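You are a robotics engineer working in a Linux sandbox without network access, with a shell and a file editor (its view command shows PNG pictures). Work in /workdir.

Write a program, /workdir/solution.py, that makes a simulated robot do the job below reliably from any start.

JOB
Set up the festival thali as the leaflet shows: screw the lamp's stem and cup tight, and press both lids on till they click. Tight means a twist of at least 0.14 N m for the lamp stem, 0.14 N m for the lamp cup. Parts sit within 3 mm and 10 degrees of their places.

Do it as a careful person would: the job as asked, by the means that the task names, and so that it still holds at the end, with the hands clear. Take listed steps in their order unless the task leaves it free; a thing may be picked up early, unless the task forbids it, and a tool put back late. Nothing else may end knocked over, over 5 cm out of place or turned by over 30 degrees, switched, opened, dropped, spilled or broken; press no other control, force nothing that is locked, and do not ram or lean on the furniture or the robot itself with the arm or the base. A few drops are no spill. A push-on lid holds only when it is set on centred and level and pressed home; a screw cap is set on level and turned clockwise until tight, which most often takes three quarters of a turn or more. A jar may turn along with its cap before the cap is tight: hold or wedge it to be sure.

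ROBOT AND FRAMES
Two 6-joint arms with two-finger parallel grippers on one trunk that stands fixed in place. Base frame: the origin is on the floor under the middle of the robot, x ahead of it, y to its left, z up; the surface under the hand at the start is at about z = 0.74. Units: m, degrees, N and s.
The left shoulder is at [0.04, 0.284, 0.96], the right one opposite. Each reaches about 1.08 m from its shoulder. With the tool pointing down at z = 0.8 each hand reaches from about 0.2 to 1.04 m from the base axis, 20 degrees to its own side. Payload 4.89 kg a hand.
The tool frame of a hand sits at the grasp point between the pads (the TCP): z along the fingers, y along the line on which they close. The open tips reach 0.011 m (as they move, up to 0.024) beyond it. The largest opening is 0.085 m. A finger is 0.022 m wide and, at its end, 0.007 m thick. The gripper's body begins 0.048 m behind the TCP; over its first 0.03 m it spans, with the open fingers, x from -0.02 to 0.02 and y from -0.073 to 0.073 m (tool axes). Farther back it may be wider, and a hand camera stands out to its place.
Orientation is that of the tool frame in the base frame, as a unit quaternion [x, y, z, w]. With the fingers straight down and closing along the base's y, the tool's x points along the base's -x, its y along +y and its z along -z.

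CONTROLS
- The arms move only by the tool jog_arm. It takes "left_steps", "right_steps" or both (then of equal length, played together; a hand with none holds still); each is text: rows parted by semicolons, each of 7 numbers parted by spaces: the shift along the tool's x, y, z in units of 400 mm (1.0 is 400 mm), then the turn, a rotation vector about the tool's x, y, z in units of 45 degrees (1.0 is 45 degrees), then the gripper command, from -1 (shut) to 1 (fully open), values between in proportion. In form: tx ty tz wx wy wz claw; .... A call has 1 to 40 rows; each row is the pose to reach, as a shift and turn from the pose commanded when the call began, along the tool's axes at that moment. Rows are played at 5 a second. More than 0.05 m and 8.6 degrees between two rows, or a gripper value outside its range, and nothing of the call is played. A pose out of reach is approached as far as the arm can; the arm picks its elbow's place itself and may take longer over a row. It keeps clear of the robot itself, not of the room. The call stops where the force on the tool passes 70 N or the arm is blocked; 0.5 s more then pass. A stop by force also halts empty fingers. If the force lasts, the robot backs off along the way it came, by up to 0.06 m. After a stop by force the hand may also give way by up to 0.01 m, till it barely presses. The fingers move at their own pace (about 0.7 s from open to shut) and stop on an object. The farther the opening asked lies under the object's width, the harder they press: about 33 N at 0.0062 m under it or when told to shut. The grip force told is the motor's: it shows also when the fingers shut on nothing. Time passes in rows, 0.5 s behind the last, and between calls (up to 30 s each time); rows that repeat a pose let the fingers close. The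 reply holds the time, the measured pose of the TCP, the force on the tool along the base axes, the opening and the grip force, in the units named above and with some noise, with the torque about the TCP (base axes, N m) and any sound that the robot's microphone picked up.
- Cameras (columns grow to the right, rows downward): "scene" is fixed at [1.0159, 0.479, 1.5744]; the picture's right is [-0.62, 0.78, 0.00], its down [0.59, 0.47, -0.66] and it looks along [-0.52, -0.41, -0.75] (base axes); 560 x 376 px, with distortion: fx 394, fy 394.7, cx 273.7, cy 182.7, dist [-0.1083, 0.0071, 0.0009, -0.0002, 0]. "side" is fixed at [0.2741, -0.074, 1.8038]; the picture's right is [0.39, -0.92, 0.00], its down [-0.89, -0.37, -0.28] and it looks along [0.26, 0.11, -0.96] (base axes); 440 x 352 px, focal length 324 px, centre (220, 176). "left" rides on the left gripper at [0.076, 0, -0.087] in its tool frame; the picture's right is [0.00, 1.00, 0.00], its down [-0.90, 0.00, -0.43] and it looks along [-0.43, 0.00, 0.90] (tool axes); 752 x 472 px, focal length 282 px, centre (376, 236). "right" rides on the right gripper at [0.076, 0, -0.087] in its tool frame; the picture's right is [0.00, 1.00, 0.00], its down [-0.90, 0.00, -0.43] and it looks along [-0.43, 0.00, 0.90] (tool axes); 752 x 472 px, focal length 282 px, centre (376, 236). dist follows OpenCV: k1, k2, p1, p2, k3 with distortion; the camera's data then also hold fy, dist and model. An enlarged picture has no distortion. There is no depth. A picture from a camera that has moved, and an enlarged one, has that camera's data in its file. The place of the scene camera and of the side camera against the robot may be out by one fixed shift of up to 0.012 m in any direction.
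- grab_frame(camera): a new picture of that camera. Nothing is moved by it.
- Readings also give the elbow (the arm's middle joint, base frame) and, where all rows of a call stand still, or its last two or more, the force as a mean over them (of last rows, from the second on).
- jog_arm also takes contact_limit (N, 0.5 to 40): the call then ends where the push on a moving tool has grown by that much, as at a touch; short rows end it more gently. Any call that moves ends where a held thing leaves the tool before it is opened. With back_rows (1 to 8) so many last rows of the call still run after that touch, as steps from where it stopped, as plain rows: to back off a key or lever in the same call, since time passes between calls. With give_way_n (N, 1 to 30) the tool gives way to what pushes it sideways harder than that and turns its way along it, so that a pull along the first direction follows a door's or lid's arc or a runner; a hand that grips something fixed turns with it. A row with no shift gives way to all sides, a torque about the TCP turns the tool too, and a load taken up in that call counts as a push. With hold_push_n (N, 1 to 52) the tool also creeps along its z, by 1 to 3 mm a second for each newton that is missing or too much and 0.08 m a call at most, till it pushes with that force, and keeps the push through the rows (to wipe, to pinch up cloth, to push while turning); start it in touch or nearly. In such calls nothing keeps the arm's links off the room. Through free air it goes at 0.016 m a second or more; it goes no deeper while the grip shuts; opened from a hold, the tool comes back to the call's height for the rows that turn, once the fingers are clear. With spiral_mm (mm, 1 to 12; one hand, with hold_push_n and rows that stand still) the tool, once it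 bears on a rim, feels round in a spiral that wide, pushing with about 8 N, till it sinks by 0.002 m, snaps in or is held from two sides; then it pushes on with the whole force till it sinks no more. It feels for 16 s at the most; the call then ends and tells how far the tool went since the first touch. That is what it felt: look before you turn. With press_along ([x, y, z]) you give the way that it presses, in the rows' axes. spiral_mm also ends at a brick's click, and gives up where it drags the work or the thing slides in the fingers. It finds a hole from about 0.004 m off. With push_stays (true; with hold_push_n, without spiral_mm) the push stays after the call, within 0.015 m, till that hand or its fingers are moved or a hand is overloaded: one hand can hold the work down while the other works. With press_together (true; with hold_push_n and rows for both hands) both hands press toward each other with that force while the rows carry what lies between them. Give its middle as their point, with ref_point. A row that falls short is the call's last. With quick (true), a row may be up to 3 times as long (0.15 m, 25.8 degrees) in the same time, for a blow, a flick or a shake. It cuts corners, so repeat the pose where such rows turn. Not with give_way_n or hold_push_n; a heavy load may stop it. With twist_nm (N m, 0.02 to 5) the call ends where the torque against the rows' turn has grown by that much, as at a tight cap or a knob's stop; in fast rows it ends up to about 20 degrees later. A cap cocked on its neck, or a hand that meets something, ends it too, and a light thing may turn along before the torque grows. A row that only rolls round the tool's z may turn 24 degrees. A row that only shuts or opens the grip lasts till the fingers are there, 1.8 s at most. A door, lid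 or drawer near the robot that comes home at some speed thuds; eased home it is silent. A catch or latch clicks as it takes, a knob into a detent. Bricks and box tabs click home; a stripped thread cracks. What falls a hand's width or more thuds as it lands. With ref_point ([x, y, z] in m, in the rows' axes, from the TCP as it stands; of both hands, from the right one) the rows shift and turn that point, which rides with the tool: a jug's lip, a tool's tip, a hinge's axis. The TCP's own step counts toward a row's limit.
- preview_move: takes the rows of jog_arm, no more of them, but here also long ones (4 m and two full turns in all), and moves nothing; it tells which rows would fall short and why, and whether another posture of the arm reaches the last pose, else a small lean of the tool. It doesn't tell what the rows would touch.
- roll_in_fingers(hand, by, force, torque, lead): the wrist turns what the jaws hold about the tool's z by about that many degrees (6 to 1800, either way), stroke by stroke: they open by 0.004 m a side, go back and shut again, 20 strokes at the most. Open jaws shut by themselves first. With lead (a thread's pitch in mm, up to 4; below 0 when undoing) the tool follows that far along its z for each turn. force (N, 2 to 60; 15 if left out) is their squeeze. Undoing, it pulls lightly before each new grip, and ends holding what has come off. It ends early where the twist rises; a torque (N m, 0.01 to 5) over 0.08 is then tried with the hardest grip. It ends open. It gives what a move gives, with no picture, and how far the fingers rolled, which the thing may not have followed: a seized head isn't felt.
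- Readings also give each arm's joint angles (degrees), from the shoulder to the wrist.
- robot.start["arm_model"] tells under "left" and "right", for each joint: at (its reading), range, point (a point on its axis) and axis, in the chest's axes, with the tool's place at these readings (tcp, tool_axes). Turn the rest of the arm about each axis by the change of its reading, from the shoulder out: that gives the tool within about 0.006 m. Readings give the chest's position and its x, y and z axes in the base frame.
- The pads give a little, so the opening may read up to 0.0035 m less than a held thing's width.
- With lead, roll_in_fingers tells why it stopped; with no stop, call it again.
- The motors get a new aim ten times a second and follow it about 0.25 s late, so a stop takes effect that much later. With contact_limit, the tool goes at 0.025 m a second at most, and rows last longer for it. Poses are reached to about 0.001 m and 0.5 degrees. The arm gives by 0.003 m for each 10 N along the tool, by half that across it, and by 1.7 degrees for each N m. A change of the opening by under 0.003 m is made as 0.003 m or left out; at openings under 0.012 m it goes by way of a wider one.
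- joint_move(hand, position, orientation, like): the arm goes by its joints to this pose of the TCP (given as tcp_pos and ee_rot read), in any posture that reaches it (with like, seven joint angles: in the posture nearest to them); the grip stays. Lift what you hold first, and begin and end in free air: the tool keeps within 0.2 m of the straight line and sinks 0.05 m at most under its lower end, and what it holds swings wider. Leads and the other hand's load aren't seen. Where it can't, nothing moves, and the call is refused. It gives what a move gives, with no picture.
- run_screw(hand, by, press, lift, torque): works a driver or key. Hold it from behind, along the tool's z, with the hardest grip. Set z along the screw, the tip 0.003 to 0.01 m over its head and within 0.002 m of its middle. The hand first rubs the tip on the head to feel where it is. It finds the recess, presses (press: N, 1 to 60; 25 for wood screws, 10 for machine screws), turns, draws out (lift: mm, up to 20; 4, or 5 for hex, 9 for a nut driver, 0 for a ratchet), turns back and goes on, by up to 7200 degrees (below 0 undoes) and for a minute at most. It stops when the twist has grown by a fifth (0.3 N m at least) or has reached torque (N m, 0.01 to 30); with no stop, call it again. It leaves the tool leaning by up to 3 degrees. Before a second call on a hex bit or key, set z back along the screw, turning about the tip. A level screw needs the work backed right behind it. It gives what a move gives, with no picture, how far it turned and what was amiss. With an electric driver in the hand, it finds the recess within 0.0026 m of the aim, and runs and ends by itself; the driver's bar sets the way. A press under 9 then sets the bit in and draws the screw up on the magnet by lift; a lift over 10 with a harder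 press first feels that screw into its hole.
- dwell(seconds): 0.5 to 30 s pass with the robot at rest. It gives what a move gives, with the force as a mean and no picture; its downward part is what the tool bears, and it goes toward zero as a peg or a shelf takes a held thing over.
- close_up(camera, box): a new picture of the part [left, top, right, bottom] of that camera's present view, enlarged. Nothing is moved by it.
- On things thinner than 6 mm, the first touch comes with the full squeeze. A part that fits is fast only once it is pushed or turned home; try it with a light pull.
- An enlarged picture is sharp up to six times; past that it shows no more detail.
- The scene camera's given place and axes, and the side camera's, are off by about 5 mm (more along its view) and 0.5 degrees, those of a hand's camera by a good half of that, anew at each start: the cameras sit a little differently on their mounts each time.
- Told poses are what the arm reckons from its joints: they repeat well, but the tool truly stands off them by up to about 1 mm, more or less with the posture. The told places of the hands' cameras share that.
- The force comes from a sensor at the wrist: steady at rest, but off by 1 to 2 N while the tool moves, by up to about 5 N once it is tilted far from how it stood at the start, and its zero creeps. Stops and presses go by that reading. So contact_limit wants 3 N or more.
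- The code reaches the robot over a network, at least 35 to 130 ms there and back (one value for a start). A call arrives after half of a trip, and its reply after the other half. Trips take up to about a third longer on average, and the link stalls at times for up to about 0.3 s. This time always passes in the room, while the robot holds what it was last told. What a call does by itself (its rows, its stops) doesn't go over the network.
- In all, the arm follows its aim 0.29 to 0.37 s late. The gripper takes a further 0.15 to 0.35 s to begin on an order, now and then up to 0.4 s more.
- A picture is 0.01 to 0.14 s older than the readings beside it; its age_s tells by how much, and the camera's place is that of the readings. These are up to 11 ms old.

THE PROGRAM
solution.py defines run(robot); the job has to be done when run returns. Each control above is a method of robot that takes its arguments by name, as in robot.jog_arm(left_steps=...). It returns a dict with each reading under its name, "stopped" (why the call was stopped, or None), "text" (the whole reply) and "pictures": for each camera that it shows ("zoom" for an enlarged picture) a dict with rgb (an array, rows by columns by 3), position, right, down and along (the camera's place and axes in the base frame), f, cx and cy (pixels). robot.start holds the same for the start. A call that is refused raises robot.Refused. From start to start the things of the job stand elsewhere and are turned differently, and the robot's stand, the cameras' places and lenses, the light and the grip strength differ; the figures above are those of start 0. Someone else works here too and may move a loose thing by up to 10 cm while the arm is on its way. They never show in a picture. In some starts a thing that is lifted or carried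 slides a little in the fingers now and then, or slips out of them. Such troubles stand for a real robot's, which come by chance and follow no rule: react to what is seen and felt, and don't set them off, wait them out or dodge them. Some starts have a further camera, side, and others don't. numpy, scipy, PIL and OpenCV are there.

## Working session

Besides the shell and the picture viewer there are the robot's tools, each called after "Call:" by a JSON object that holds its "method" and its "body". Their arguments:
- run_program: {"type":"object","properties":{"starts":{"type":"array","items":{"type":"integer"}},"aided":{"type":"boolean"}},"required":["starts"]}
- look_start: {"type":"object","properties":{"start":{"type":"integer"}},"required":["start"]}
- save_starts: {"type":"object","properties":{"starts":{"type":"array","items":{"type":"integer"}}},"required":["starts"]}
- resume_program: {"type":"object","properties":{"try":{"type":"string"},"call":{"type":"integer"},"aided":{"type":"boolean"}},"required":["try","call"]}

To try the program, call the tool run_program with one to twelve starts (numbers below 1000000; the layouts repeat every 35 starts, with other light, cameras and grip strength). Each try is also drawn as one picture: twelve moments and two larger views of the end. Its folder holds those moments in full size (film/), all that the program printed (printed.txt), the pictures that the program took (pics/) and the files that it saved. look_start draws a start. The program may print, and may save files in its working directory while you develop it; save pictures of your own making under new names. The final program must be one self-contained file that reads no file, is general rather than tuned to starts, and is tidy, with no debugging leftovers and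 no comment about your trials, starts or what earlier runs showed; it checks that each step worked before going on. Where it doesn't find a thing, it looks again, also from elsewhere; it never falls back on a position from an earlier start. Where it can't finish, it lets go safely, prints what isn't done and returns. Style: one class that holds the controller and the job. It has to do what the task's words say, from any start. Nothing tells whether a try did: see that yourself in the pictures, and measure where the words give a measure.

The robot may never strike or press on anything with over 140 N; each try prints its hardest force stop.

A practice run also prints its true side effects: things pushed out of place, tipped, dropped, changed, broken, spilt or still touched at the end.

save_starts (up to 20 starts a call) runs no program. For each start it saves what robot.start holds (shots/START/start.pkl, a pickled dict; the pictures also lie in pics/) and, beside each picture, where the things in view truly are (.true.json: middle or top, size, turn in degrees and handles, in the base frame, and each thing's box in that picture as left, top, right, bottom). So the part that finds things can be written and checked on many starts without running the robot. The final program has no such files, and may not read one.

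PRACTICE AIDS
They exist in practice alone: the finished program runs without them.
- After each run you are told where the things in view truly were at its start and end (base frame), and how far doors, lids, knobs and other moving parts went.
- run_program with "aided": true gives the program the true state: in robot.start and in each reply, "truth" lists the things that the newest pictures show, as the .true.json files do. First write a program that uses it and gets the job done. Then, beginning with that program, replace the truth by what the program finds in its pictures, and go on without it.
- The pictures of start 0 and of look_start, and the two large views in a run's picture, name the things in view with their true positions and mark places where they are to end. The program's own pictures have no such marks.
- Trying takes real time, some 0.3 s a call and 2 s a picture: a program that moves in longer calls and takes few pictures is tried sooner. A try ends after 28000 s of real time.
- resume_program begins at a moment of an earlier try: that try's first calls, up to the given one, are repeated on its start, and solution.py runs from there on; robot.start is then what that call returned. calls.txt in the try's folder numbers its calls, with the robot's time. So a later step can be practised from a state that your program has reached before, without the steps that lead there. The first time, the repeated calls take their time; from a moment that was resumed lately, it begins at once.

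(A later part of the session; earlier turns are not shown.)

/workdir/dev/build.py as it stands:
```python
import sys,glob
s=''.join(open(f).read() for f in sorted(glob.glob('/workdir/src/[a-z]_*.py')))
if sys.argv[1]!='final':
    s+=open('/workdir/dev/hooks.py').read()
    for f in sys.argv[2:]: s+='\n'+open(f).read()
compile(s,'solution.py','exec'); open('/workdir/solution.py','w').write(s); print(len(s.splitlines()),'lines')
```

```bash
cd /workdir && cat src/e_plan.py; sed -n 1,330p src/f_class.py
```

```text
@lru_cache(maxsize=None)
def hand_cloud(millimetres):
    """Points all over the hand at this opening."""
    cloud = []
    for low, high in hand_boxes(millimetres * MM):
        spacing = 0.006 if high[2] > -0.04 else 0.016
        grid = np.array(list(product(*(np.linspace(a, b, int((b - a) / spacing) + 2) for a, b in zip(low, high)))))
        cloud.append(grid[(np.isclose(grid, low) | np.isclose(grid, high)).any(axis=1)])
    return np.vstack(cloud)


def hand_points(*openings):
    return np.vstack([hand_cloud(round(opening / MM)) for opening in openings])


def grip_at(shape, tips, axes):
    """The grip whose fingertips close on this point, in the part's frame. It is firm if the pads bear
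    well inside their edges and the rest of the fingers stays clear."""
    x, y, z = ((np.vstack([shape.wires[:, :3], shape.skin[:, :3]]) - tips) @ axes).T
    passed = (abs(x) < 0.011) & (z < 0)
    pads, core = passed & (z > -0.0375), (abs(x) < 0.008) & (z < -0.0025) & (z > -0.03)
    if not core.any():
        return SimpleNamespace(firm=False)
    width, middle = np.ptp(y[pads]), (y[pads].min() + y[pads].max()) / 2
    reach = tip_reach(width)
    firm = np.ptp(y[passed]) - np.ptp(y[core]) < 0.0007 and z[abs(x) < 0.022].min() > -0.043 - reach
    return SimpleNamespace(tool=pose_of(tips + axes @ (0, middle, -reach), axes), width=width, firm=firm)


def facings(shape):
    """Turns of the hand about the part's axis that differ; the crown is held along a leaf."""
    return [turn(UP, angle) for angle in ((90, 270) if shape.leaves else (0,))]


@lru_cache(maxsize=None)
def mounting_grips(name, raises=(0, 1.5)):
    """The grips along the part's axis, so many mm higher than usual, with their costs."""
    shape, grips = shape_of(name), []
    for facing, higher in product(facings(shape), raises):
        if (JOB[name].tips + higher + 4) * MM < shape.height:
            grip = grip_at(shape, (JOB[name].tips + higher) * MM * UP, facing @ DOWN)
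            grip.rest, grip.cost = None, 0.27 * higher ** 2
            grips.append(grip)
    return grips


@lru_cache(maxsize=None)
def shifting_grips(name):
    """All firm grips, with their costs and the attitude in which each can set the part down: upright
    if the hand can lean that far, else on its side."""
    shape, grips = shape_of(name), []
    tilts = ((0, 0), (10, 1.2), (20, 2.5), (side_tilt(shape), 6))
    for facing, lean in product(facings(shape), range(-160, 161, 10)):
        axes = facing @ turn((0, 1, 0), lean) @ DOWN
        for height, depth, aside in product(np.arange(0.003, shape.height, 0.003), (3, 6, 9), (-4, 0, 4)):
            grip = grip_at(shape, height * UP + axes @ (aside * MM, 0, depth * MM), axes)
            for tilt, penalty in tilts if grip.firm and grip.width > 0.009 else ():
                grip.rest = turn(axes[:, 1], -np.sign(lean) * tilt)
                hand = apply(grip.tool, hand_points(grip.width, grip.width + 0.012))
                clear = (hand @ grip.rest[2]).min() > (shape.cloud @ grip.rest[2]).min() + 0.003
                if clear and abs(abs(lean) - tilt) <= MOST_LEAN:
                    grip.cost = penalty + ((abs(lean) - tilt) / 50) ** 2 + 0.1 * (9 - depth) + 0.06 * abs(aside)
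                    grip.cost += 25 * abs(height - shape.middle[2]) + 0.5 * (grip.width < 0.012)
                    grips.append(grip)
                    break
    return grips


def side_tilt(shape):
    """The tilt at which the part lies on its side: on the longest line that bridges its flank."""
    hull = cv2.convexHull(np.float32(shape.outline))[:, 0]
    bridges = [(length(step), abs(bearing(step))) for step in np.roll(hull, -1, axis=0) - hull if step[1] > 0]
    return max(bridge for bridge in bridges if 60 < bridge[1] < 120)[1]


def spins(shape):
    """The turns about its axis that leave the part as it is."""
    return np.array([pose_of(axes=turn(UP, angle)) for angle in range(0, 360, 72 if shape.leaves else 15)])


def view_pose(mount, point, yaw, elevation, distance, above=5):
    """The tool pose whose camera sees the point from this side, so many degrees above its middle."""
    sight = turn(UP, yaw) @ turn((0, 1, 0), elevation) @ (1, 0, 0)
    pitch = angle_between(mount[:3, 2], UP) + elevation - above - 90
    axes = turn(UP, yaw) @ turn((0, 1, 0), pitch) @ DOWN
    return pose_of(point - distance * sight - axes @ mount[:3, 3], axes)


# ------------------------------------------------------------------------------------ the arms

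SIDES, OTHER = {"left": 1, "right": -1}, {"left": "right", "right": "left"}
FULL_OPENING, MOST_LEAN, MOST_TWIST, LINK_RADIUS = 0.085, 62, 168, 0.062
BALL = unit(np.array([way for way in product((-1, 0, 1), repeat=3) if any(way)], float))


def tool_of(readings, hand):
    return pose_of(readings[f"{hand}_tcp_pos"], Rotation.from_quat(readings[f"{hand}_ee_rot"]).as_matrix())


def camera_of(picture):
    axes = np.column_stack([picture["right"], picture["down"], picture["along"]])
    return pose_of(picture["position"], Rotation.from_matrix(axes).as_matrix())


def arm_of(start, hand):
    """The measures of an arm and the state that goes with it."""
    model, wide = start["arm_model"][hand], start["pictures"][hand]
    chest = pose_of(start["chest position"], np.transpose(start["chest axes"]))
    base, _, _, elbow, wrist, bend, _, tcp = apply(chest, [*model["point"], model["tcp"]])
    _, across, _, _, _, bend_axis, roll_axis = model["axis"] @ chest[:3, :3].T
    return SimpleNamespace(
        base=base, upper=length(np.cross(elbow - base, across)), fore=length(wrist - elbow),
        aside=(bend - base) @ across, link=abs((tcp - bend) @ bend_axis), hand=abs((tcp - bend) @ roll_axis),
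        mount=inverse(tool_of(start, hand)) @ camera_of(wide), fault=np.eye(4), board_colour=None,
        f=wide["f"], size=np.array(wide["rgb"].shape[1::-1]), opening=FULL_OPENING)


def posture(arm, tool):
    """How the arm stands for a tool pose: whether it reaches it with ease, the twist of its last joint,
    and points all over its forearm and wrist."""
    roll = tool[:3, 3] - arm.hand * tool[:3, 2]
    out = max(length((roll - arm.base)[:2]), 0.2)
    across = heading(bearing(roll - arm.base) - np.degrees(np.arcsin(arm.aside / out)) + 90)
    link = np.cross(tool[:3, 2], across)
    twist = np.degrees(np.arctan2(link @ tool[:3, 1], -link @ tool[:3, 0]))
    bend = roll - arm.link * unit(link)
    wrist = bend - arm.aside * across
    span = length(wrist - arm.base)
    cosine = np.clip((arm.upper ** 2 + span ** 2 - arm.fore ** 2) / (2 * arm.upper * span), -1, 1)
    way = unit(wrist - arm.base)
    elbow = arm.base + arm.upper * (cosine * way + np.sqrt(1 - cosine ** 2) * np.cross(way, across))
    middles = np.vstack([np.linspace(elbow, wrist, 8)[2:], np.linspace(wrist, bend, 3)[1:], roll])
    easy = out > 0.2 and 0.17 < span < arm.upper + arm.fore - 0.012 and length(link) > 0.4
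    return SimpleNamespace(easy=easy and abs(twist) < MOST_TWIST + 3, twist=twist,
                           links=(middles[:, None] + LINK_RADIUS * BALL).reshape(-1, 3))


def reaches(arm, spot):
    """Whether the arm can work at a spot from straight above."""
    return posture(arm, pose_of(spot + 0.14 * UP, turn(UP, bearing(spot - arm.base)) @ DOWN)).easy


def way_between(arm, start, goal, pace, vias=()):
    """Poses up to the goal, at most a pace apart. The wrist takes the way round that its range allows."""
    lean = Rotation.from_matrix(swing(start[:3, 2], goal[:3, 2]))
    roll = bearing((lean.as_matrix() @ start[:3, :3]).T @ goal[:3, 0])
    twist = posture(arm, goal).twist - posture(arm, start).twist
    roll = twist + nearest_zero(roll - twist, 360)
    corners = np.array([start[:3, 3], *vias, goal[:3, 3]])
    along = np.cumsum([0, *np.linalg.norm(np.diff(corners, axis=0), axis=1) + 1e-9])
    count = int(max(along[-1] / pace, (np.degrees(lean.magnitude()) + abs(roll)) / 7.5)) + 1
    shares = np.arange(1, count + 1)[:, None] / count
    places = np.hstack([np.interp(shares * along[-1], along, column) for column in corners.T])
    axes = (Rotation.from_rotvec(shares * lean.as_rotvec()).as_matrix() @ start[:3, :3]
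            @ Rotation.from_rotvec(shares * roll * UP, degrees=True).as_matrix())
    return [pose_of(*pair) for pair in zip(places, axes)]


def overlap(arm, relief, tool, points):
    """By how much the tool would have to rise for its points and the arm to clear the relief."""
    stand = posture(arm, tool)
    points = np.vstack([apply(tool, points), stand.links])
    return float(np.max(relief(points) - points[:, 2])) if stand.easy else np.inf


def heights_needed(arm, relief, poses, points):
    """For each pose of a way, the height at which the tool clears the relief. An arm that begins in
    an awkward posture may leave it."""
    for number, pose in enumerate(poses):
        height = pose[2, 3] + overlap(arm, relief, pose, points)
        yield height if height < CEILING or number > 2 else poses[0][2, 3] + 0.03


def stretches(poses):
    return np.linalg.norm(np.diff(np.array(poses)[:, :3, 3], axis=0), axis=1)


def at_least(pose, height):
    return shifted(pose, max(0, height - pose[2, 3]) * UP)


def rough_relief(ground, clouds, corner, margin):
    """A function that gives the height of ground and things under points, with a margin round the
    things. Outside the work area, whose near right corner is given, it rises like a wall."""
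    cell, size = 0.002, np.array([700, 760])

    def cells(points):
        return tuple(np.clip((points[:, :2] - corner) / cell + 1, 0, size + 1).astype(int).T)

    def widened(heights, by):
        return cv2.dilate(heights, cv2.getStructuringElement(cv2.MORPH_ELLIPSE, (2 * round(by / cell) + 1,) * 2))

    things = np.zeros(size + 2, np.float32)
    for cloud in clouds:
        np.maximum.at(things, cells(cloud), cloud[:, 2])
    level = np.float32(ground(corner + (np.indices(size).reshape(2, -1).T + 0.5) * cell)).reshape(size)
    heights = np.maximum(widened(level, margin / 2) + margin / 2, widened(things[1:-1, 1:-1], margin) + margin)
    heights = np.pad(heights, 1, constant_values=9)
    return lambda points: heights[cells(points)]


# ------------------------------------------------------------------------------ the controller

TABLE_HEIGHT, CEILING = 0.74, 1.3
# The table's near right and far left corner, from the board's middle. A wall stands at its right end.
TABLE_CORNERS = np.array([(-0.203, -0.703), (0.42, 0.6)])
OVERVIEWS = [(0.58, 0.05, 1.14), (0.48, 0.15, 1.16), (0.66, -0.05, 1.16)]
# Views of the plate that calibrate a hand's camera: yaw from the arm's direction, elevation, distance.
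CALIBRATION = [(-70, 56, 0.3), (0, 74, 0.3), (70, 56, 0.3), (75, 68, 0.18), (-75, 68, 0.18)]
# Shifts of a hand's lookout, ahead and outward, for when a part is not found.
LOOKOUTS = [(0, 0), (0.13, 0.07), (-0.1, -0.08), (0.1, -0.12), (-0.08, 0.1)]
FAST, CARRY, SLOW, CREEP = 0.04, 0.025, 0.004, 0.001
PLATE_SUPPORT, LEAST_EVIDENCE, CERTAIN, ATTEMPTS = 0.3, 0.42, 9, 10
# How much higher than usual, in mm, a part may be gripped to fish it out of a hollow.
FISHING = (3, 4, 5, 6, 7.5, 9)


class Thali:
    """The controller and the job. One hand works at a time while the other waits aside."""

    def __init__(self, robot):
        self.robot, self.readings = robot, robot.start
        self.arms = {hand: arm_of(robot.start, hand) for hand in SIDES}
        self.hand = "left"
        self.plate = self.board = self.easel = None
        self.plate_lost = False
        self.elbow_room = -TABLE_CORNERS[0, 1]  # How far to the right of the board's middle the arm may go.
        self.loose = {}  # Poses of the parts that stand about.
        self.seated = {}  # Poses, in the plate's frame, of the parts that were seen to be home.
        self.evidence = {}  # How well each loose part was recognised.
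        self.fixed = set()  # Parts that were felt to be tight or heard to click.
        self.load = None  # What the working hand holds.
        self.upset = False  # Whether the plate has to be looked over.
        self.task, self.sounds = "preparing", ""
        self.attempt = 0  # How often the present step has failed.
        self.random = np.random.default_rng(0)

    # ---------------------------------------------------------------------------------- the job

    def run(self):
        try:
            self.prepare()
            for _ in range(4 * len(JOB)):
                if self.upset or self.undone():
                    self.persist(self.advance)
        except Exception as trouble:
            print(f"Giving up: {trouble}")
        self.withdraw()
        print(f"Not done: {', '.join(self.undone())}." if self.undone() else "The thali is set up.")

    def persist(self, step, *arguments):
        """Does a step, and after a trouble lets go safely and tries anew."""
        for self.attempt in range(ATTEMPTS):
            try:
                if self.plate_lost:
                    self.find_plate()
                return step(*arguments)
            except Exception as trouble:
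                print(f"{self.task}: {trouble}")
                self.let_go_safely()
        raise RuntimeError(f"{ATTEMPTS} attempts failed")

    def advance(self):
        """Installs the next part. After a part has fallen, and after the last, looks over the plate."""
        if self.upset:
            if self.undone():
                self.find_fallen(self.undone()[0])
            self.audit()
        if self.undone():
            self.install(self.undone()[0])
            self.upset = not self.undone()

    def prepare(self):
        """Calibrates both cameras and finds the plate, the board, the leaflet's easel and the parts."""
        for self.hand in SIDES:
            self.glide(at_least(self.tool(), 1.15))
        self.glide(pose_of((0.4, -0.38, 1.15), DOWN))
        self.hand = "left"
        self.persist(self.find_plate)
        self.hand, self.board, views = "right", pose_of(self.plate[:3, 3] - PLATE_FLOOR * UP), []
        for hand in SIDES:
            self.use(hand)
            self.persist(self.calibrate)
            self.travel(self.lookout())
            views.append(self.look())
        self.find_furniture(views)
        for hand in SIDES:
            self.persist(self.survey, hand)

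    def install(self, name):
        """Brings a part home, wherever and however it lies."""
        self.task = name
        self.locate(name)
        if not self.is_done(name, self.loose[name]):
            self.take_upright(name)
            self.mount(name)
        self.confirm(name)

    def mount(self, name):
        """Seats the held part, makes it fast if it calls for that, and lets go."""
        if self.on_plate(self.tool()[:3, 3]):
            self.sight_plate([self.look()])
        if not self.load_may_be_fast():
            self.fixed.discard(name)
            self.seat()
        if JOB[name].fixing == "screw":
            self.screw()
        elif JOB[name].fixing == "press":
            self.press()
        self.let_go()

    def take_upright(self, name):
        """Takes a part along its axis with a hand that reaches its place. A part that lies, or that
        this hand cannot get at, is first stood elsewhere."""
        stuck = False
        for _ in range(6):
            mounter, spot = self.mounter(name), self.loose[name][:3, 3]
            if not stuck and self.works_at(mounter, spot):
                self.use(mounter)
            self.inspect(name)
            upright = self.pick(name, mounting_grips(name))
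            if upright and self.hand == self.mounter(name):
                return
            if upright or self.fish_out(name) or self.pick(name, shifting_grips(name)):
                self.set_aside()
                stuck = False
            elif stuck or not self.works_at(OTHER[self.hand], spot):
                raise RuntimeError("no grip is clear")
            else:
                self.use(OTHER[self.hand])
                stuck = True
        raise RuntimeError("it does not stay upright")

    def confirm(self, name):
        """Looks whether a part is home. If it is not, it counts as loose again."""
        self.task, middle = name, middle_of(name, self.home(name))
        views = self.two_views(middle, 0.095)
        self.sight_plate(views)
        seen = self.sight_near(views, name, middle)
        self.seated.pop(name, None)
        self.loose.pop(name, None)
        if not seen.sure:
            self.upset = True
            raise RuntimeError("it is not seen at its place")
        pose = right_way_round(views, shape_of(name), seen.pose, self.home(name))
        if not self.is_done(name, pose):
            self.loose[name], self.evidence[name] = pose, CERTAIN
            raise RuntimeError("it is not home")
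        self.seated[name] = inverse(self.plate) @ pose

    def audit(self):
        """Looks over the whole plate, and closely at any part that does not show where it was left. A
        part that is covered is vouched for by the part on it."""
        self.task = "looking over the plate"
        views = self.two_views(self.plate[:3, 3] + 0.03 * UP, 0.125, 0.27)
        self.sight_plate(views)
        for name in reversed(JOB):
            if name in self.seated and (shape_of(name).leaves or not self.is_covered(name)):
                pose = self.plate @ self.seated[name]
                seen = follow(views, shape_of(name), [pose], 0.002, self.blockers(pose[:3, 3], name))
                if not (seen.sure and self.is_done(name, seen.pose)):
                    self.confirm(name)
        self.upset = False

    def let_go_safely(self):
        """Sets down what the hand holds, frees the fingers and rises."""
        for way in (self.take_back, self.take_back, self.put_down_here):
            try:
                if self.load and not self.load_may_be_fast():
                    way()
            except Exception as trouble:
                print(f"setting down: {trouble}")
        try:
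            self.let_go()
        except Exception as trouble:
            print(f"letting go: {trouble}")

    def withdraw(self):
        try:
            self.stand_by()
        except Exception as trouble:
            print(f"withdrawing: {trouble}")

    # -------------------------------------------------------------------------- what is known

    def home(self, name, yaw=LEAF_BEARING):
        job = JOB[name]
        return self.plate @ pose_of(SEAT_CIRCLE * heading(job.place) + job.foot * MM * UP, turn(UP, yaw))

    def undone(self):
        return [name for name in JOB if name not in self.seated]

    def is_covered(self, name):
        middle = middle_of(name, self.plate @ self.seated[name])
        return any(apply(pose, shape.middle)[2] > middle[2] + 0.005
                   for shape, pose in self.blockers(middle, name, within=0.03))

    def is_done(self, name, pose):
        """Whether a part that is seen like this is home and fast. The tilt of a flat part shows only roughly."""
        shape, miss = shape_of(name), inverse(self.home(name)) @ pose
        offset = apply(miss, shape.middle) - shape.middle
        askew = abs(nearest_zero(bearing(miss[:3, 0]), 72)) if shape.leaves else 0
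        return (length(offset[:2]) < 0.0024 and -0.0035 < offset[2] < 0.0024 and askew < 7
                and tilt_of(miss) < (9 if shape.height < 0.02 else 6)
                and (name in self.fixed or JOB[name].fixing not in ("screw", "press")))

    def load_may_be_fast(self):
        """Whether the held part stands on its thread or its pot, so that it must not be lifted."""
        job, miss = JOB[self.load.name], inverse(self.home(self.load.name)) @ self.tool() @ self.load.pose
        return (job.fixing in ("screw", "press") and length(miss[:2, 3]) < 0.005 and tilt_of(miss) < 8
                and miss[2, 3] < job.short * MM + 0.002)

    def things(self, *without):
        """The names and poses of the known parts."""
        poses = {**self.loose, **{name: self.plate @ pose for name, pose in self.seated.items()}}
        return {name: pose for name, pose in poses.items() if name not in without}

    def blockers(self, point, *without, within=0.12):
        return [(shape_of(name), pose) for name, pose in self.things(*without).items()
                if length((middle_of(name, pose) - point)[:2]) < within]

    def ground(self, points):
        """The height of table, board or plate under points."""
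        on_board = (abs((points[:, :2] - self.board[:2, 3]) @ self.board[:2, :2]) < BOARD_SIZE[:2] / 2).all(axis=1)
        out = np.linalg.norm(points[:, :2] - self.plate[:2, 3], axis=1)
        dish = np.interp(out, (0.128, 0.137), (PLATE_FLOOR, PLATE_RIM))
        top = self.plate[2, 3] - PLATE_FLOOR
        return top + np.where(out < PLATE_RADIUS, dish, np.where(on_board, 0, -BOARD_SIZE[2]))

    def fallen(self, name, pose):
        """Where a part comes to rest if it falls straight down."""
        return shifted(pose, -max(0, gap(shape_of(name), pose, self.relief(0, name))) * UP)

    def on_plate(self, point):
        return length((point - self.plate[:3, 3])[:2]) < PLATE_RADIUS

    def on_table(self, point):
        offset = (point - self.board[:3, 3])[:2]
        return bool((offset > TABLE_CORNERS[0]).all() and (offset < TABLE_CORNERS[1]).all())

    def relief(self, margin, *without):
        clouds = [apply(pose, shape_of(name).cloud) for name, pose in self.things(*without).items()]
        clouds.append(apply(self.plate, plate_cloud()) - margin / 2 * UP)
        if self.easel is not None:
            clouds.append(apply(self.easel, easel_cloud()))
        return rough_relief(self.ground, clouds, self.board[:2, 3] - (0.9, self.elbow_room), margin)

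    def lookout(self, ahead=0, outward=0):
        middle = self.board[:3, 3]
        return pose_of((middle[0] - 0.05 + ahead, middle[1] + SIDES[self.hand] * (0.38 + outward), 1.17), DOWN)

    def hand_for(self, point):
        return "left" if point[1] > self.board[1, 3] else "right"

    def works_at(self, hand, spot):
        """Whether a hand reaches a spot without straying far to the other's side."""
        return reaches(self.arms[hand], spot) and SIDES[hand] * (self.board[1, 3] - spot[1]) < 0.28

    def mounter(self, name):
        """The hand that is to mount a part: the working one, unless only the other reaches its place."""
        place = self.home(name)[:3, 3]
        return min(SIDES, key=lambda hand: (not reaches(self.arms[hand], place), hand != self.hand))

    def use(self, hand):
        if hand != self.hand:
            self.stand_by()
            self.hand = hand

    def stand_by(self):
        """Takes the working hand out of the other's way."""
        if self.board is not None:
            self.travel(pose_of((0.36, self.board[1, 3] + SIDES[self.hand] * 0.5, 1.15), DOWN))

    def chance(self, count=None):
        """Costs by chance, which make each new attempt differ more from the first."""
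        return 0.25 * self.attempt * self.random.random(count)

    # ----------------------------------------------------------------------------------- looking

    def look(self, point=None, radius=None):
        """A view from the working hand: the whole picture, or a close-up of a ball round a point."""
        arm = self.arm
        if point is None:
            picture = self.robot.grab_frame(camera=self.hand)["pictures"][self.hand]
        else:
            whole = SimpleNamespace(camera=self.tool() @ arm.mount @ arm.fault, f=arm.f, centre=arm.size / 2)
            pixels = np.clip(project(whole, point + radius * BALL), 0, arm.size)
            box = [int(value) for value in (*pixels.min(axis=0), *pixels.max(axis=0))]
            picture = self.robot.close_up(camera=self.hand, box=box)["pictures"]["zoom"]
        rgb = np.float32(picture["rgb"])
        return SimpleNamespace(rgb=rgb, f=picture["f"], centre=np.array([picture["cx"], picture["cy"]]) - 0.5,
                               inside=np.pad(np.ones_like(rgb[6:, 6:, 0]), 3), paints=None,
                               camera=camera_of(picture) @ arm.fault, board_colour=arm.board_colour,
                               tool=self.tool(), opening=self.read("gripper_width"))

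    def two_views(self, point, radius, distance=0.2):
        """Close-ups of a point from two sides."""
        relief, hand, options = self.relief(0.015), hand_points(FULL_OPENING), []
        for yaw, elevation, far in product(range(-150, 151, 25), (65, 52, 40), (0, 0.05, 0.1)):
            tool = view_pose(self.arm.mount, point, yaw, elevation, distance + far)
            if overlap(self.arm, relief, tool, hand) < 0:
                cost = (posture(self.arm, tool).twist / 120) ** 2 + (65 - elevation) / 30 + 10 * far
                options.append((cost + self.chance(), tool, unit(point - (tool @ self.arm.mount)[:3, 3])))
        pairs = [(a[0] + b[0] + max(0, 34 - angle_between(a[2], b[2])) / 5, a[1], b[1])
                 for a, b in combinations(sorted(options, key=lambda option: option[0])[:30], 2)]
        if not pairs:
            raise RuntimeError("there is no clear place to look from")
        views, start = [], self.tool()
        for tool in sorted(min(pairs, key=lambda pair: pair[0])[1:], key=lambda pose: length(pose - start)):
```

```bash
cd /workdir && sed -n 331,700p src/f_class.py
```

```text
            self.arm.opening = FULL_OPENING
            self.travel(tool)
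            views.append(self.look(point, radius))
        return views[::-1]

    def find_plate(self):
        """Searches the table for the plate, from high above."""
        for place in OVERVIEWS:
            if self.plate is None:
                self.glide(pose_of(place, DOWN))
            else:
                self.travel(pose_of(place, DOWN))
            middle = reddest_disc(self.look(), TABLE_HEIGHT + BOARD_SIZE[2] + PLATE_FLOOR)
            view = self.look(middle, 0.16)
            yaw = 0 if self.plate is None else bearing(self.plate[:3, 0])
            plate, support = fit_plate([view], pose_of(middle, turn(UP, yaw)), np.arange(-30, 30, 1.5), 0.02, ANY_WAY)
            if support > PLATE_SUPPORT:
                plate = stud_toward_gap(view, plate) if self.plate is None else plate
                self.plate = pose_of(plate[:3, 3], turn(UP, bearing(plate[:3, 0])))
                self.plate_lost = False
                return
        raise RuntimeError("the plate is not found")

    def sight_plate(self, views):
        """Brings the plate's pose up to date."""
        blockers = self.blockers(self.plate[:3, 3], within=0.2)
        if self.load:
            blockers.append((shape_of(self.load.name), self.tool() @ self.load.pose))
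        plate, support = fit_plate(views, self.plate, np.arange(-9, 9.1, 1.5), 0.018, blockers=blockers)
        self.plate_lost = support < PLATE_SUPPORT
        if self.plate_lost:
            raise RuntimeError("the plate is not where it was")
        self.plate = plate

    def calibrate(self):
        """Finds how the working hand's camera truly sits, from views of the plate."""
        self.arm.fault = np.eye(4)
        if self.attempt:
            self.find_plate()
        views, plates = [], []
        for yaw, elevation, distance in CALIBRATION:
            yaw += bearing(self.plate[:3, 3] - self.arm.base)
            self.travel(view_pose(self.arm.mount, self.plate[:3, 3], yaw, elevation, distance, above=12))
            view = self.look(self.plate[:3, 3], 0.14)
            plate, support = fit_plate([view], self.plate, (-1.5, 0, 1.5), 0.016, ANY_WAY)
            if support > PLATE_SUPPORT:
                views.append(view)
                plates.append(plate)
        if len(views) < 4:
            raise RuntimeError("the plate is not seen clearly")
        self.arm.fault, self.plate, disagreement = solve_mount(views, plates)
        if disagreement > 0.003:
            raise RuntimeError("the views of the plate disagree")

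    def find_furniture(self, views):
        """Finds board and easel, and the board's colour for each camera, in the views from the lookouts."""
        for view in views:
            view.rgb = cv2.GaussianBlur(view.rgb, (0, 0), 0.6)
            with_edges(view, 0.0018)
        guess = pose_of(self.plate[:3, 3] - PLATE_FLOOR * UP)
        self.board = fit_outline(views, board_outline(), guess, 0.05, range(-5, 6))[0]
        self.easel = fit_outline(views, easel_outline(), shifted(guess, (0.32, 0, -BOARD_SIZE[2])), 0.11,
                                 range(-24, 25, 2))[0]
        for (hand, side), view in zip(SIDES.items(), views):
            spots = np.array(list(product(np.linspace(-0.14, 0.14, 15), side * np.linspace(0.15, 0.38, 12), [0])))
            colours = sample(view.rgb, project(view, apply(self.board, spots)))
            self.arms[hand].board_colour = np.median(colours, axis=0)

    def survey(self, hand, shift=(0, 0)):
        """Looks over a hand's side: forgets the parts that are gone, and names what stands out. Gives
        the spots where something did."""
        self.use(hand)
        self.arm.opening = FULL_OPENING
        self.travel(self.lookout(*shift))
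        view = self.look()
        for name, pose in list(self.loose.items()):
            paint, area = paint_support([view], shape_of(name), pose, self.blockers(pose[:3, 3], name))
            if self.hand_for(pose[:3, 3]) == hand and not self.on_plate(pose[:3, 3]) and area > 1e-4 and paint < 0.1:
                del self.loose[name]
        covers = [apply(self.plate, PLATE_RADIUS * heading(np.arange(0, 360, 5)) + 0.006 * UP),
                  apply(self.easel, easel_cloud()[::7])]
        covers += [apply(pose, shape_of(name).cloud) for name, pose in self.things().items()]
        spots = [ray_to_level(view, pixel, self.board[2, 3] + 0.012) for pixel in stand_outs(view, covers)]
        spots = [spot for spot in spots if self.on_table(spot) and in_sight(view, spot[None])[0]
                 and SIDES[hand] * (spot[1] - self.board[1, 3]) > -0.03][:14]
        if len(self.things()) < len(JOB):
            self.identify(spots)
        return spots

    def identify(self, spots):
        """Tries the parts at these spots. A sighting replaces a weaker one of the same part."""
        known = {name: self.evidence[name] if name in self.loose else LEAST_EVIDENCE for name in self.undone()}
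        sightings = []
        for spot in spots:
            view = self.look(spot, 0.064)
            sightings += [(name, recognise([view], shape_of(name), spot, self.ground, 0.014, self.blockers(spot)))
                          for name in known if known[name] < CERTAIN and paint_share(view, shape_of(name), spot) > 0.12]
        for name, seen in sorted(sightings, key=lambda pair: known[pair[0]] - pair[1].evidence):
            if seen.sure and seen.paint > 0.1 and seen.evidence > known[name] and self.has_room(name, seen.pose):
                self.loose[name] = seen.pose
                known[name] = self.evidence[name] = seen.evidence

    def has_room(self, name, pose):
        """Whether a part can be there: on the table, not sunk in, and beside or above the other known parts."""
        middle = middle_of(name, pose)
        offsets = {other: middle - middle_of(other, place) for other, place in self.things(name).items()}
        return self.on_table(middle) and gap(shape_of(name), pose, self.ground) > -0.005 and all(
            length(offset) > 0.024 or other in self.seated and offset[2] > 0.007 for other, offset in offsets.items())

    def sight_near(self, views, name, spot):
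        """The likeliest sighting of a part whose middle is near a spot. On the plate it may be home,
        or be perched on something."""
        shape, home, blockers = shape_of(name), self.home(name), self.blockers(spot, name)
        grounds = [self.ground, None] if self.on_plate(spot) else [self.ground]
        sightings = [recognise(views, shape, spot, ground, 0.018, blockers) for ground in grounds]
        for seen in sightings:
            if not self.has_room(name, seen.pose):
                seen.sure, seen.evidence = False, -CERTAIN
        best = max(sightings, key=lambda seen: (seen.sure, seen.evidence))
        if length(middle_of(name, home) - spot) < 0.012:
            seen = follow(views, shape, [home], 0.006, blockers)
            if seen.sure and best.evidence < seen.evidence + 0.3:
                return seen
        return best

    def adopt(self, name, seen):
        """Takes a close sighting for a lost part. Its paint alone is not enough: a ring may mimic that."""
        if seen.sure and seen.paint > 0.1 and seen.edges > 0.52 and seen.evidence > 0.2:
            self.loose[name], self.evidence[name] = seen.pose, seen.evidence

    def search_closely(self, name, spots):
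        """Looks for a lost part from near by, at one spot after the other."""
        for spot in spots:
            if name not in self.loose:
                self.adopt(name, self.sight_near(self.two_views(spot, 0.07), name, spot))

    def search_plate(self, name):
        """Looks for a part that may have fallen on the plate or on what stands there."""
        shape, middle = shape_of(name), self.plate[:3, 3] + 0.015 * UP
        views = self.two_views(middle, 0.17, 0.3)
        self.sight_plate(views)
        grid = product(np.linspace(-0.15, 0.15, 11), repeat=2)
        spots = [middle + (x, y, 0) for x, y in grid if np.hypot(x, y) < 0.16]
        spots += [apply(self.plate @ pose, shape_of(other).height * UP) + 0.008 * UP
                  for other, pose in self.seated.items() if not self.is_covered(other)]
        sightings = [self.sight_near(views, name, spot) for spot in [middle_of(name, self.home(name)), *spots]
                     if max(paint_share(view, shape, spot) for view in views) > 0.08]
        ranked = [middle_of(name, seen.pose) for seen in sorted(sightings, key=lambda seen: -seen.evidence)]
        self.search_closely(name, [spot for number, spot in enumerate(ranked)
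                                   if all(length(spot - other) > 0.015 for other in ranked[:number])][:4])

    def search_namesakes(self, name):
        """Looks closely at the parts that were named from afar: the lost one may pass for another."""
        for other in sorted(self.loose, key=lambda other: self.loose[other][1, 3]):
            if name not in self.loose and self.evidence[other] < CERTAIN:
                spot = middle_of(other, self.loose[other])
                self.use(self.hand_for(spot))
                views = self.two_views(spot, 0.062)
                rival = self.sight_near(views, other, spot)
                del self.loose[other]
                seen = self.sight_near(views, name, spot)
                self.adopt(*((name, seen) if seen.evidence > rival.evidence else (other, rival)))

    def locate(self, name):
        """Finds a part and makes the hand on its side the working one."""
        first = self.hand_for(self.loose[name][:3, 3]) if name in self.loose else self.hand
        shifts = np.roll(LOOKOUTS, -(self.attempt // 2), axis=0)
        for number, (shift, hand) in enumerate(product(shifts, sorted(SIDES, key=lambda hand: hand != first))):
            spots = self.survey(hand, shift)
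            if name not in self.loose and number in (1, 7):
                self.search_plate(name)
            if name not in self.loose and number in (4, 5):
                self.search_closely(name, [spot for spot in spots if not self.blockers(spot, within=0.02)][:4])
            if name not in self.loose and number == 5:
                self.search_namesakes(name)
            if name in self.loose:
                return self.use(self.hand_for(self.loose[name][:3, 3]))
        raise RuntimeError("it is not found")

    def find_fallen(self, name):
        """Measures a part that has fallen, so that it is known what it may hide or stand on."""
        self.task = name
        if name not in self.loose:
            self.locate(name)
        self.inspect(name)

    def inspect(self, name):
        """Measures a loose part closely."""
        shape, middle = shape_of(name), middle_of(name, self.loose[name])
        views = self.two_views(middle, 0.062)
        seen = self.sight_near(views, name, middle)
        if not seen.sure:
            seen = follow(views, shape, [self.loose[name]], 0.004, self.blockers(middle, name))
        if not seen.sure:
            del self.loose[name]
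            raise RuntimeError("it is not where it was")
        self.loose[name] = right_way_round(views, shape, seen.pose, self.loose[name])
        self.evidence[name] = CERTAIN

    def sight_load(self):
        """Measures how the part sits in the fingers, and tells whether it could. One camera judges
        range poorly, so the first measure, whose range is known, corrects the later ones."""
        load, shape = self.load, shape_of(self.load.name)
        pose = self.tool() @ load.pose
        view = self.look(apply(pose, shape.middle), 0.05)
        guesses = [turned(pose, turn(view.tool[:3, 1], angle), view.tool[:3, 3] + 0.012 * view.tool[:3, 2])
                   for angle in (0, -7, 7, -14, 14, -22, 22, -30, 30)]
        seen = follow([view], shape, [*guesses, shifted(pose, -0.012 * UP)], 0.008, self.blockers(pose[:3, 3]))
        middle = apply(seen.pose, shape.middle)
        sight = unit(middle - view.camera[:3, 3])
        if load.bias is None:
            load.bias = seen.sure * np.clip((apply(pose, shape.middle) - middle) @ sight, -0.002, 0.002)
        if seen.sure:
            load.pose = inverse(view.tool) @ shifted(seen.pose, load.bias * sight)
        return seen.sure

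    # ---------------------------------------------------------------------------------- handling

    def plan_grip(self, name, grips):
        """The best of these grips that is clear: the grip, its tool pose, and the pose and the opening to
        come in from."""
        shape, pose = shape_of(name), self.loose[name]
        if not shape.leaves:
            pose = pose_of(pose[:3, 3], turn(UP, bearing(pose[:3, 2])) @ turn((0, 1, 0), tilt_of(pose)))
        options, turns = [], pose @ spins(shape)
        for grip in grips:
            tools = turns @ grip.tool
            leans, slopes = np.degrees(np.arccos(np.clip(-tools[:, 2, 2], -1, 1))), abs(tools[:, 2, 1])
            costs = grip.cost + (leans / 50) ** 2 + 2 * slopes + (tools[:, 0, 0] + 1) / 5 + self.chance(len(tools))
            options += [(costs[k], grip, tools[k]) for k in np.flatnonzero(leans < MOST_LEAN)]
        tight, snug, roomy = (self.relief(margin, name) for margin in (0.0012, 0.003, 0.01))
        whole, best = self.relief(0.008), (np.inf, None)
        for cost, grip, tool in sorted(options, key=lambda option: option[0]):
            if cost > best[0]:
                break
            way = [shifted(tool, -back * tool[:3, 2]) for back in (0, *np.arange(0.02, 0.095, 0.01))]
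            for relief, spare, penalty in ((tight, 0.005, 5), (snug, 0.009, 0.6), (snug, 0.018, 0)):
                opening = min(grip.width + spare, FULL_OPENING)
                hand = hand_points(grip.width, opening)
                if any(overlap(self.arm, relief, step, hand) > 0 for step in way[:-2]):
                    break
                clear = [step for step in way[1:] if overlap(self.arm, whole, step, hand_points(opening)) < 0]
                if clear:
                    penalty += 0.8 * (overlap(self.arm, roomy, shifted(tool, 0.005 * UP), hand) > 0)
                    best = min(best, (cost + penalty, (grip, tool, clear[0], opening)), key=lambda pair: pair[0])
        return best[1]

    def pick(self, name, grips):
        """Closes the fingers on a loose part. Tells whether any of the grips was clear."""
        plan = self.plan_grip(name, grips)
        if plan is None:
            return False
        shape, pose = shape_of(name), self.loose[name]
        grip, tool, before, opening = plan
        self.arm.opening = opening
        self.travel(before)
        self.glide(before, exact=True)
        middle = apply(pose, shape.middle)
        seen = follow([self.look(middle, 0.055)], shape, [pose], 0.003, self.blockers(middle, name))
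        if not seen.sure or length(apply(seen.pose, shape.middle) - middle) > 0.004:
            raise RuntimeError("it has moved")
        if self.move(way_between(self.arm, self.tool(), tool, SLOW), contact_limit=5):
            raise RuntimeError("the fingers met something")
        self.glide(tool, exact=True)
        self.close(name, grip.width)
        self.sounds = ""
        self.load = SimpleNamespace(name=name, pose=inverse(self.tool()) @ self.loose.pop(name), bias=None, grip=grip,
                                    width=self.read("gripper_width"), force=self.read("finger_force"))
        self.sight_load()
        return True

    def fish_out(self, name):
        """Takes a part by its top if it sits in another. Tells whether it did."""
        return (bool(self.blockers(middle_of(name, self.loose[name]), name, within=0.015))
                and self.pick(name, mounting_grips(name, FISHING)))

    def close(self, name, width):
        """Closes the jaws on a part, softly where it calls for that, and checks that it is there."""
        squeeze = JOB[name].squeeze * MM
        for _ in range(7):
            if squeeze < 0.005:
                self.grip(width - squeeze + 0.006)
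            self.grip(width - squeeze)
            if squeeze > 0.005 or self.read("finger_force") > 2.4:
                break
            squeeze += 0.0005
        if abs(self.read("gripper_width") - width) > 0.004 or self.read("finger_force") < 1.5:
            self.grip(max(width, self.read("gripper_width")) + 0.007)
            raise RuntimeError("the jaws do not feel it")

    def let_go(self):
        """Opens the jaws and draws the hand back."""
        load, self.load = self.load, None
        if self.read("finger_force") > 1:
            spare = 0.003 if load and JOB[load.name].fixing == "ease" else 0.009
            self.grip(max(self.arm.opening + 0.004, self.read("gripper_width") + spare))
        if load:
            self.loose[load.name] = self.tool() @ load.pose
        tool = self.tool()
        hand = apply(tool, hand_points(self.read("gripper_width")))
        if self.board is not None and (self.relief(0.015)(hand) > hand[:, 2]).any():
            self.move(way_between(self.arm, tool, shifted(tool, -0.015 * tool[:3, 2]), SLOW))
            self.glide(shifted(tool, -0.05 * tool[:3, 2]), CARRY)

    def plan_release(self, targets, *without):
        """Of these poses for the held part, each with a cost, the best that leaves the hand room."""
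        tight, roomy = self.relief(0.003, *without), self.relief(0.01, *without)
        hand, to_tool = hand_points(self.load.width, self.load.width + 0.009), inverse(self.load.pose)
        best = (np.inf, None)
        for cost, target in sorted(targets, key=lambda pair: pair[0]):
            if cost > best[0]:
                break
            tool = target @ to_tool
            way = [shifted(tool, -back * tool[:3, 2]) for back in (0, 0.025, 0.05)] + [shifted(tool, 0.05 * UP)]
            if all(overlap(self.arm, tight, step, hand) < 0 for step in way):
                cost += (posture(self.arm, tool).twist / 150) ** 2 + self.chance()
                cost += overlap(self.arm, roomy, shifted(tool, 0.005 * UP), hand) > 0
                best = min(best, (cost, target), key=lambda pair: pair[0])
        if best[1] is None:
            raise RuntimeError("there is no room for the hand")
        return best[1]

    def attitude_to_rest(self):
        """The held part's attitude for setting down, turned as the hand needs it."""
        grip, held = self.load.grip, self.load.pose[:3, :3]
        planned = inverse(grip.tool)[:3, :3]
        twin = swing(planned[:, 2], held[:, 2]) @ planned
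        return (np.eye(3) if grip.rest is None else grip.rest) @ twin.T @ held

    def set_aside(self):
        """Sets the held part down on a free, flat spot that the hand which is to mount it reaches."""
        shape, start, mounter = shape_of(self.load.name), self.tool(), self.mounter(self.load.name)
        attitude = self.attitude_to_rest()
        others = [apply(pose, shape_of(name).cloud)[:, :2] for name, pose in self.things().items()]
        others = np.vstack(others + [apply(self.plate, PLATE_RADIUS * heading(np.arange(0, 360, 3)))[:, :2]])
        grid = product(np.linspace(-0.12, 0.12, 13), SIDES[self.hand] * np.linspace(0.06, 0.36, 16), [0])
        spots = apply(self.board, np.array(list(grid)))
        rooms = cdist(spots[:, :2], others).min(axis=1) - shape.radius
        targets = []
        for spot, room in zip(spots, rooms):
            if room > 0.012 and not self.on_plate(spot) and self.works_at(mounter, spot):
                cost = 30 * max(0, 0.05 - room) + 2 * length((spot - start[:3, 3])[:2])
                pose = pose_of(spot - attitude @ shape.middle, attitude)
                pose = shifted(pose, (0.003 - gap(shape, pose, self.ground)) * UP)
                targets += [(cost, turned(pose, turn(UP, yaw), spot)) for yaw in range(0, 360, 30)]
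        target = self.plan_release(targets)
        self.carry(shifted(target, 0.012 * UP) @ inverse(self.load.pose))
        self.sight_load()
        pose = self.tool() @ self.load.pose
        lean = swing(pose[:3, 2], target[:3, 2])
        if angle_between(pose[:3, 2], target[:3, 2]) < 20:
            self.glide(turned(self.tool(), lean, pose[:3, 3]), SLOW)
        self.put_down_here()

    def take_back(self):
        """Lifts the held part, measures it anew, as it may have slid in the fingers, and sets it aside."""
        self.glide(shifted(self.tool(), 0.015 * UP), SLOW)
        self.sight_load()
        self.set_aside()

    def put_down_here(self):
        """Lowers the held part till it touches, and lets go."""
        name, start = self.load.name, self.tool()
        height = gap(shape_of(name), start @ self.load.pose, self.ground)
        if height < 0.012 or not self.feel(shifted(start, (0.008 - height) * UP), SLOW):
            self.feel(shifted(start, -(height + 0.003) * UP), CREEP)
        self.let_go()
        self.loose[name] = self.fallen(name, self.loose[name])

    def seat(self):
```

```bash
cd /workdir && sed -n 701,1100p src/f_class.py
```

```text
        """Carries the held part to its place and lowers it till it sits."""
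        load, job, shape = self.load, JOB[self.load.name], shape_of(self.load.name)
        stack = carriers(load.name, self.seated)
        mouth = max([RING_HEIGHT, *((self.seated[name][2, 3] + shape_of(name).height) for name in stack)])
        hover = max(mouth - job.foot * MM, 0.009) + 0.01
        homes = self.home(load.name) @ spins(shape)
        if job.on and shape_of(job.on).leaves:
            across = bearing(inverse(load.pose)[:3, 1])
            leaf = bearing(self.seated[job.on][:3, 0])
            homes = [self.home(load.name, leaf + yaw - across) for yaw in range(0, 360, 36)]
        target = self.plan_release([(0, shifted(home, job.short * MM * UP)) for home in homes], *stack)
        yaw = bearing((inverse(self.plate) @ target)[:3, 0])

        def goal(above):
            home = self.home(load.name, yaw)
            if job.on:
                home[:2, 3] = (self.plate @ self.seated[job.on])[:2, 3]
            return shifted(home, (job.short * MM + above) * UP) @ inverse(load.pose)

        self.carry(goal(hover))
        for _ in range(3):
            if not self.sight_load():
                raise RuntimeError("it is not seen clearly in the fingers")
            self.sight_plate([self.look()])
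            self.check_grip()
            self.glide(goal(hover - 0.004), SLOW, exact=True)
            if self.lower(goal(0)):
                return
            self.glide(goal(hover), SLOW)
        raise RuntimeError("it does not go in")

    def check_grip(self):
        """A part that has slid far in the fingers has to be taken anew."""
        tips = apply(inverse(self.load.pose), (0, 0, tip_reach(self.load.width)))
        deeper = JOB[self.load.name].tips * MM - tips[2]
        if deeper > 0.002 or angle_between(self.load.pose[:3, 2], -UP) > 8 or length(tips[:2]) > 0.007:
            raise RuntimeError("it has slid in the fingers")

    def lower(self, goal):
        """Lowers the held part by feel. Tells whether it came down as far as the goal."""
        if JOB[self.load.name].fixing == "ease":
            self.feel(goal, CREEP, limit=3)
        else:
            self.feel(shifted(goal, -0.003 * UP), CREEP)
            if self.tool()[2, 3] - goal[2, 3] > 0.002:
                self.jog([np.zeros(6)] * 3, hold_push_n=8, spiral_mm=3)
        return self.tool()[2, 3] - goal[2, 3] < 0.002

    def press(self):
        """Presses the held lid on, harder and harder, till it clicks."""
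        name = self.load.name
        for force in (2, 12, 20, 28, 36, 44, 52):
            self.jog([np.zeros(6)] * 8, hold_push_n=force)
            if "snap" in self.sounds or "click" in self.sounds:
                self.fixed.add(name)
            if name in self.fixed:
                break
        self.jog([np.zeros(6)] * 8, hold_push_n=2)
        if name not in self.fixed:
            self.set_aside()
            raise RuntimeError("it does not click")

    def screw(self):
        """Turns the held part clockwise, stroke by stroke, till it is tight."""
        load, self.load = self.load, None
        foot = self.loose[load.name] = self.tool() @ load.pose
        place = foot[:3, 3] + (JOB[load.name].tips * MM + tip_reach(load.grip.width)) * UP
        zeros = []
        for _ in range(9):
            self.grip(load.width + 0.014)
            start = pose_of(place, DOWN)
            start = start @ pose_of(axes=turn(UP, -MOST_TWIST - posture(self.arm, start).twist))
            self.roll(-MOST_TWIST - self.twist(), 23)
            self.glide(start, exact=True)
            zeros.append(self.torque())
            self.close(load.name, load.grip.width)
            if self.roll(2 * MOST_TWIST - 40, 12, THREAD_PITCH, twist_nm=0.1) and self.tighten(np.mean(zeros)):
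                self.fixed.add(load.name)
                return
            place[2] -= THREAD_PITCH * (self.twist() + MOST_TWIST) / 360
        load.pose = inverse(self.tool()) @ self.loose.pop(load.name)
        self.load = load
        self.set_aside()
        raise RuntimeError("the thread does not take")

    def tighten(self, zero):
        """Turns on in small steps, and at last bears down to hold the plate. Tells whether the torque
        shows the part to be tight."""
        torques = []
        for step in range(12):
            self.roll(3, 3, **({"hold_push_n": 10} if step > 6 else {}))
            torques.append(self.torque() - zero)
            if step and not 0.04 < np.mean(torques[-2:]) < GOOD_TORQUE:
                break
        return np.mean(torques[-2:]) > LEAST_TORQUE + 0.025

    # ------------------------------------------------------------------------------------ moving

    @property
    def arm(self):
        return self.arms[self.hand]

    def read(self, name):
        return self.readings[f"{self.hand}_{name}"]

    def tool(self):
        return tool_of(self.readings, self.hand)

    def twist(self):
        return posture(self.arm, self.tool()).twist

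    def torque(self):
        """The torque against a clockwise turn, as the mean of the last reading and a new one."""
        last = self.read("ft_torque")[2]
        self.readings = self.robot.dwell(seconds=0.5)
        return (last + self.read("ft_torque")[2]) / 2

    def jog(self, rows, **options):
        """Plays rows of shifts and turns along the tool's axes. Tells why they were stopped, if they were."""
        claw = 2 * np.clip(self.arm.opening / FULL_OPENING, 0, 1) - 1
        steps = "; ".join(" ".join(f"{value:.5f}" for value in (*row[:3] / 0.4, *row[3:] / 45, claw)) for row in rows)
        self.readings = self.robot.jog_arm(**{f"{self.hand}_steps": steps}, **options)
        self.sounds += self.readings["text"].partition("heard")[2]
        load = self.load
        if load and (self.read("gripper_width") < load.width - 0.005 or self.read("finger_force") < 0.3 * load.force):
            self.loose[load.name] = self.fallen(load.name, self.tool() @ load.pose)
            self.load, self.upset = None, True
            self.grip(load.width + 0.009)
            raise RuntimeError("it slipped out of the fingers")
        return self.readings["stopped"]

    def grip(self, opening):
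        self.arm.opening = opening
        self.jog([np.zeros(6)] * 3)

    def roll(self, degrees, pace, pitch=0.0, **options):
        """Turns the tool about its own axis, following a thread of this pitch."""
        angles = np.linspace(0, degrees, int(abs(degrees) / pace) + 2)[1:]
        rows = [np.array([0, 0, pitch * angle / 360, 0, 0, angle]) for angle in [*angles, degrees]]
        return self.jog(rows, **options)

    def move(self, poses, chunk=22, **options):
        """Takes the tool through poses, one row each and a chunk of them in a call."""
        for first in range(0, len(poses), chunk):
            steps = inverse(self.tool()) @ np.array(poses[first:first + chunk])
            rows = np.hstack([steps[:, :3, 3], Rotation.from_matrix(steps[:, :3, :3]).as_rotvec(degrees=True)])
            stopped = self.jog([*rows, rows[-1]], **options)
            if stopped:
                return stopped
        return None

    def feel(self, goal, pace, limit=4):
        """Goes straight toward the goal till it touches something. Tells whether it did."""
        return bool(self.move(way_between(self.arm, self.tool(), goal, pace), contact_limit=limit))

    def follow_way(self, poses, **options):
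        """Goes through the poses. An arm that is blocked goes back a little and keeps off the wall."""
        start = self.tool()
        stopped = self.move(poses, **options)
        if stopped and "blocked" in stopped:
            self.elbow_room -= 0.015
            passed = [start, *poses][:np.argmin([length(pose - self.tool()) for pose in poses]) + 1]
            self.move(way_between(self.arm, self.tool(), passed[-2:][0], CARRY))
        miss = inverse(poses[-1]) @ self.tool()
        if stopped or length(miss[:3, 3]) > 0.008 or tilt_of(miss) > 4:
            raise RuntimeError(stopped or "the arm fell short")

    def glide(self, goal, pace=FAST, exact=False):
        """Goes straight to the goal."""
        if not exact or length((goal - self.tool())[:3, 3]) > 0.0003 or length(goal - self.tool()) > 0.005:
            self.follow_way(way_between(self.arm, self.tool(), goal, pace))
        for _ in range(2 * exact):
            if length((goal - self.tool())[:3, 3]) > 0.0003:
                self.follow_way([goal])

    def detours(self, goal):
        """Lists of points by which the way to the goal may lead: none, one on the board, or round the plate."""
        start, entry = self.tool(), bearing((goal - self.plate)[:2, 3])
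        grid = product((-0.12, -0.04, 0.04, 0.12), np.linspace(-0.36, 0.36, 9), [0])
        routes = [[]] + [[spot] for spot in apply(self.board, list(grid))]
        routes += [self.plate[:3, 3] + 0.175 * heading(entry + step * np.arange(count, -1, -1))
                   for step, count in product((-35, 35), range(5 * bool(self.load)))]
        return [[np.append(spot[:2], (start[2, 3] + goal[2, 3]) / 2) for spot in route] for route in routes]

    def travel(self, goal):
        """Takes the empty hand to the goal, over everything in the way and no higher than that takes."""
        start, relief, best = self.tool(), self.relief(0.018), (np.inf, None, None)
        points = hand_points(self.read("gripper_width"), self.arm.opening)
        for vias in self.detours(goal):
            poses = [start, *way_between(self.arm, start, goal, 0.015, vias)]
            toll, level = 0.2 * stretches(poses).sum() + 0.005 * len(vias), min(start[2, 3], goal[2, 3])
            for height in heights_needed(self.arm, relief, poses, points):
                level = max(level, height)
                if level + toll > best[0]:
                    break
            best = min(best, (level + toll, level, vias), key=lambda option: option[0])
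        _, level, vias = best
        if level is None or level > CEILING:
            raise RuntimeError("there is no clear way")
        corners = [start, at_least(start, level), at_least(goal, level), goal]
        vias = [np.append(via[:2], (corners[1][2, 3] + corners[2][2, 3]) / 2) for via in vias]
        legs = [way_between(self.arm, a, b, FAST, through)
                for a, b, through in zip(corners, corners[1:], ((), vias, ())) if length(a - b) > 1e-4]
        if legs:
            self.follow_way([pose for leg in legs for pose in (*leg, leg[-1])][:-1])

    def carry(self, goal):
        """Takes the load to the goal: slowly, low, and if it can neither over the plate nor along the
        table's edge."""
        start, relief, options = self.tool(), self.relief(0.014), []
        points = np.vstack([hand_points(self.load.width), apply(self.load.pose, shape_of(self.load.name).cloud)])
        for vias in self.detours(goal):
            poses = np.array([start, *way_between(self.arm, start, goal, 0.015, vias)])
            needs = np.array([*heights_needed(self.arm, relief, poses, points)]) + 0.008
            needs[[0, -1]] = np.maximum(needs[[0, -1]], poses[[0, -1], 2, 3])
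            apart = abs(np.subtract.outer(*[np.arange(len(poses))] * 2))
            poses[:, 2, 3] = np.max(needs - 0.012 * np.maximum(apart - 1, 0), axis=1)
            if poses[:, 2, 3].max() < CEILING:
                foot = (poses @ self.load.pose)[1:, :3, 3] - self.plate[:3, 3]
                risk = 0.05 + foot[:, 2] + 0.12 * (np.hypot(*foot.T[:2]) < PLATE_RADIUS) + 0.15 * (foot[:, 0] < -0.16)
                options.append((risk @ stretches(poses), poses))
        if not options:
            raise RuntimeError("there is no clear way")
        poses = min(options, key=lambda option: option[0])[1]
        rise, descent = way_between(self.arm, start, poses[0], 0.015), way_between(self.arm, poses[-1], goal, 0.015)
        limit = 5 + angle_between(start[:3, 2], goal[:3, 2]) / 10
        self.follow_way([*rise, *poses[1:], *descent], chunk=5, contact_limit=limit)


def carriers(name, seated):
    """The seated parts under a part's place."""
    below = JOB[name].on
    return [below, *carriers(below, seated)] if below in seated else []


def run(robot):
    Thali(robot).run()
```

```bash
cd /workdir && python3 dev/build.py final && grep -n "open(\|D\.\|truth\|log(" solution.py | head; python3 -m pyflakes solution.py 2>/dev/null; cp solution.py dev/final_v2.py
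```

```text
2010 lines
69:    "rice lid": LID.format("green"),
70:    "powder lid": LID.format("red"),
88:# Each paint's hues, from glossy to matt, and their scatter. A hue is the pair log(red / green),
89:# log(blue / green), counted from the hue of the board. The second stands in for the first where
482:    log = np.log(cv2.GaussianBlur(view.rgb, (0, 0), 0.8) + 15)
515:    log = np.log((rgb + 6) / (board_colour + 6))
527:    odds = np.log(0.15 + 0.85 * np.minimum(np.array(densities) / anything, 7))
776:    log = np.log(near.rgb + 6)
832:    grey = cv2.GaussianBlur(np.log(view.rgb.mean(axis=2) + 6), (0, 0), 1.5)
```

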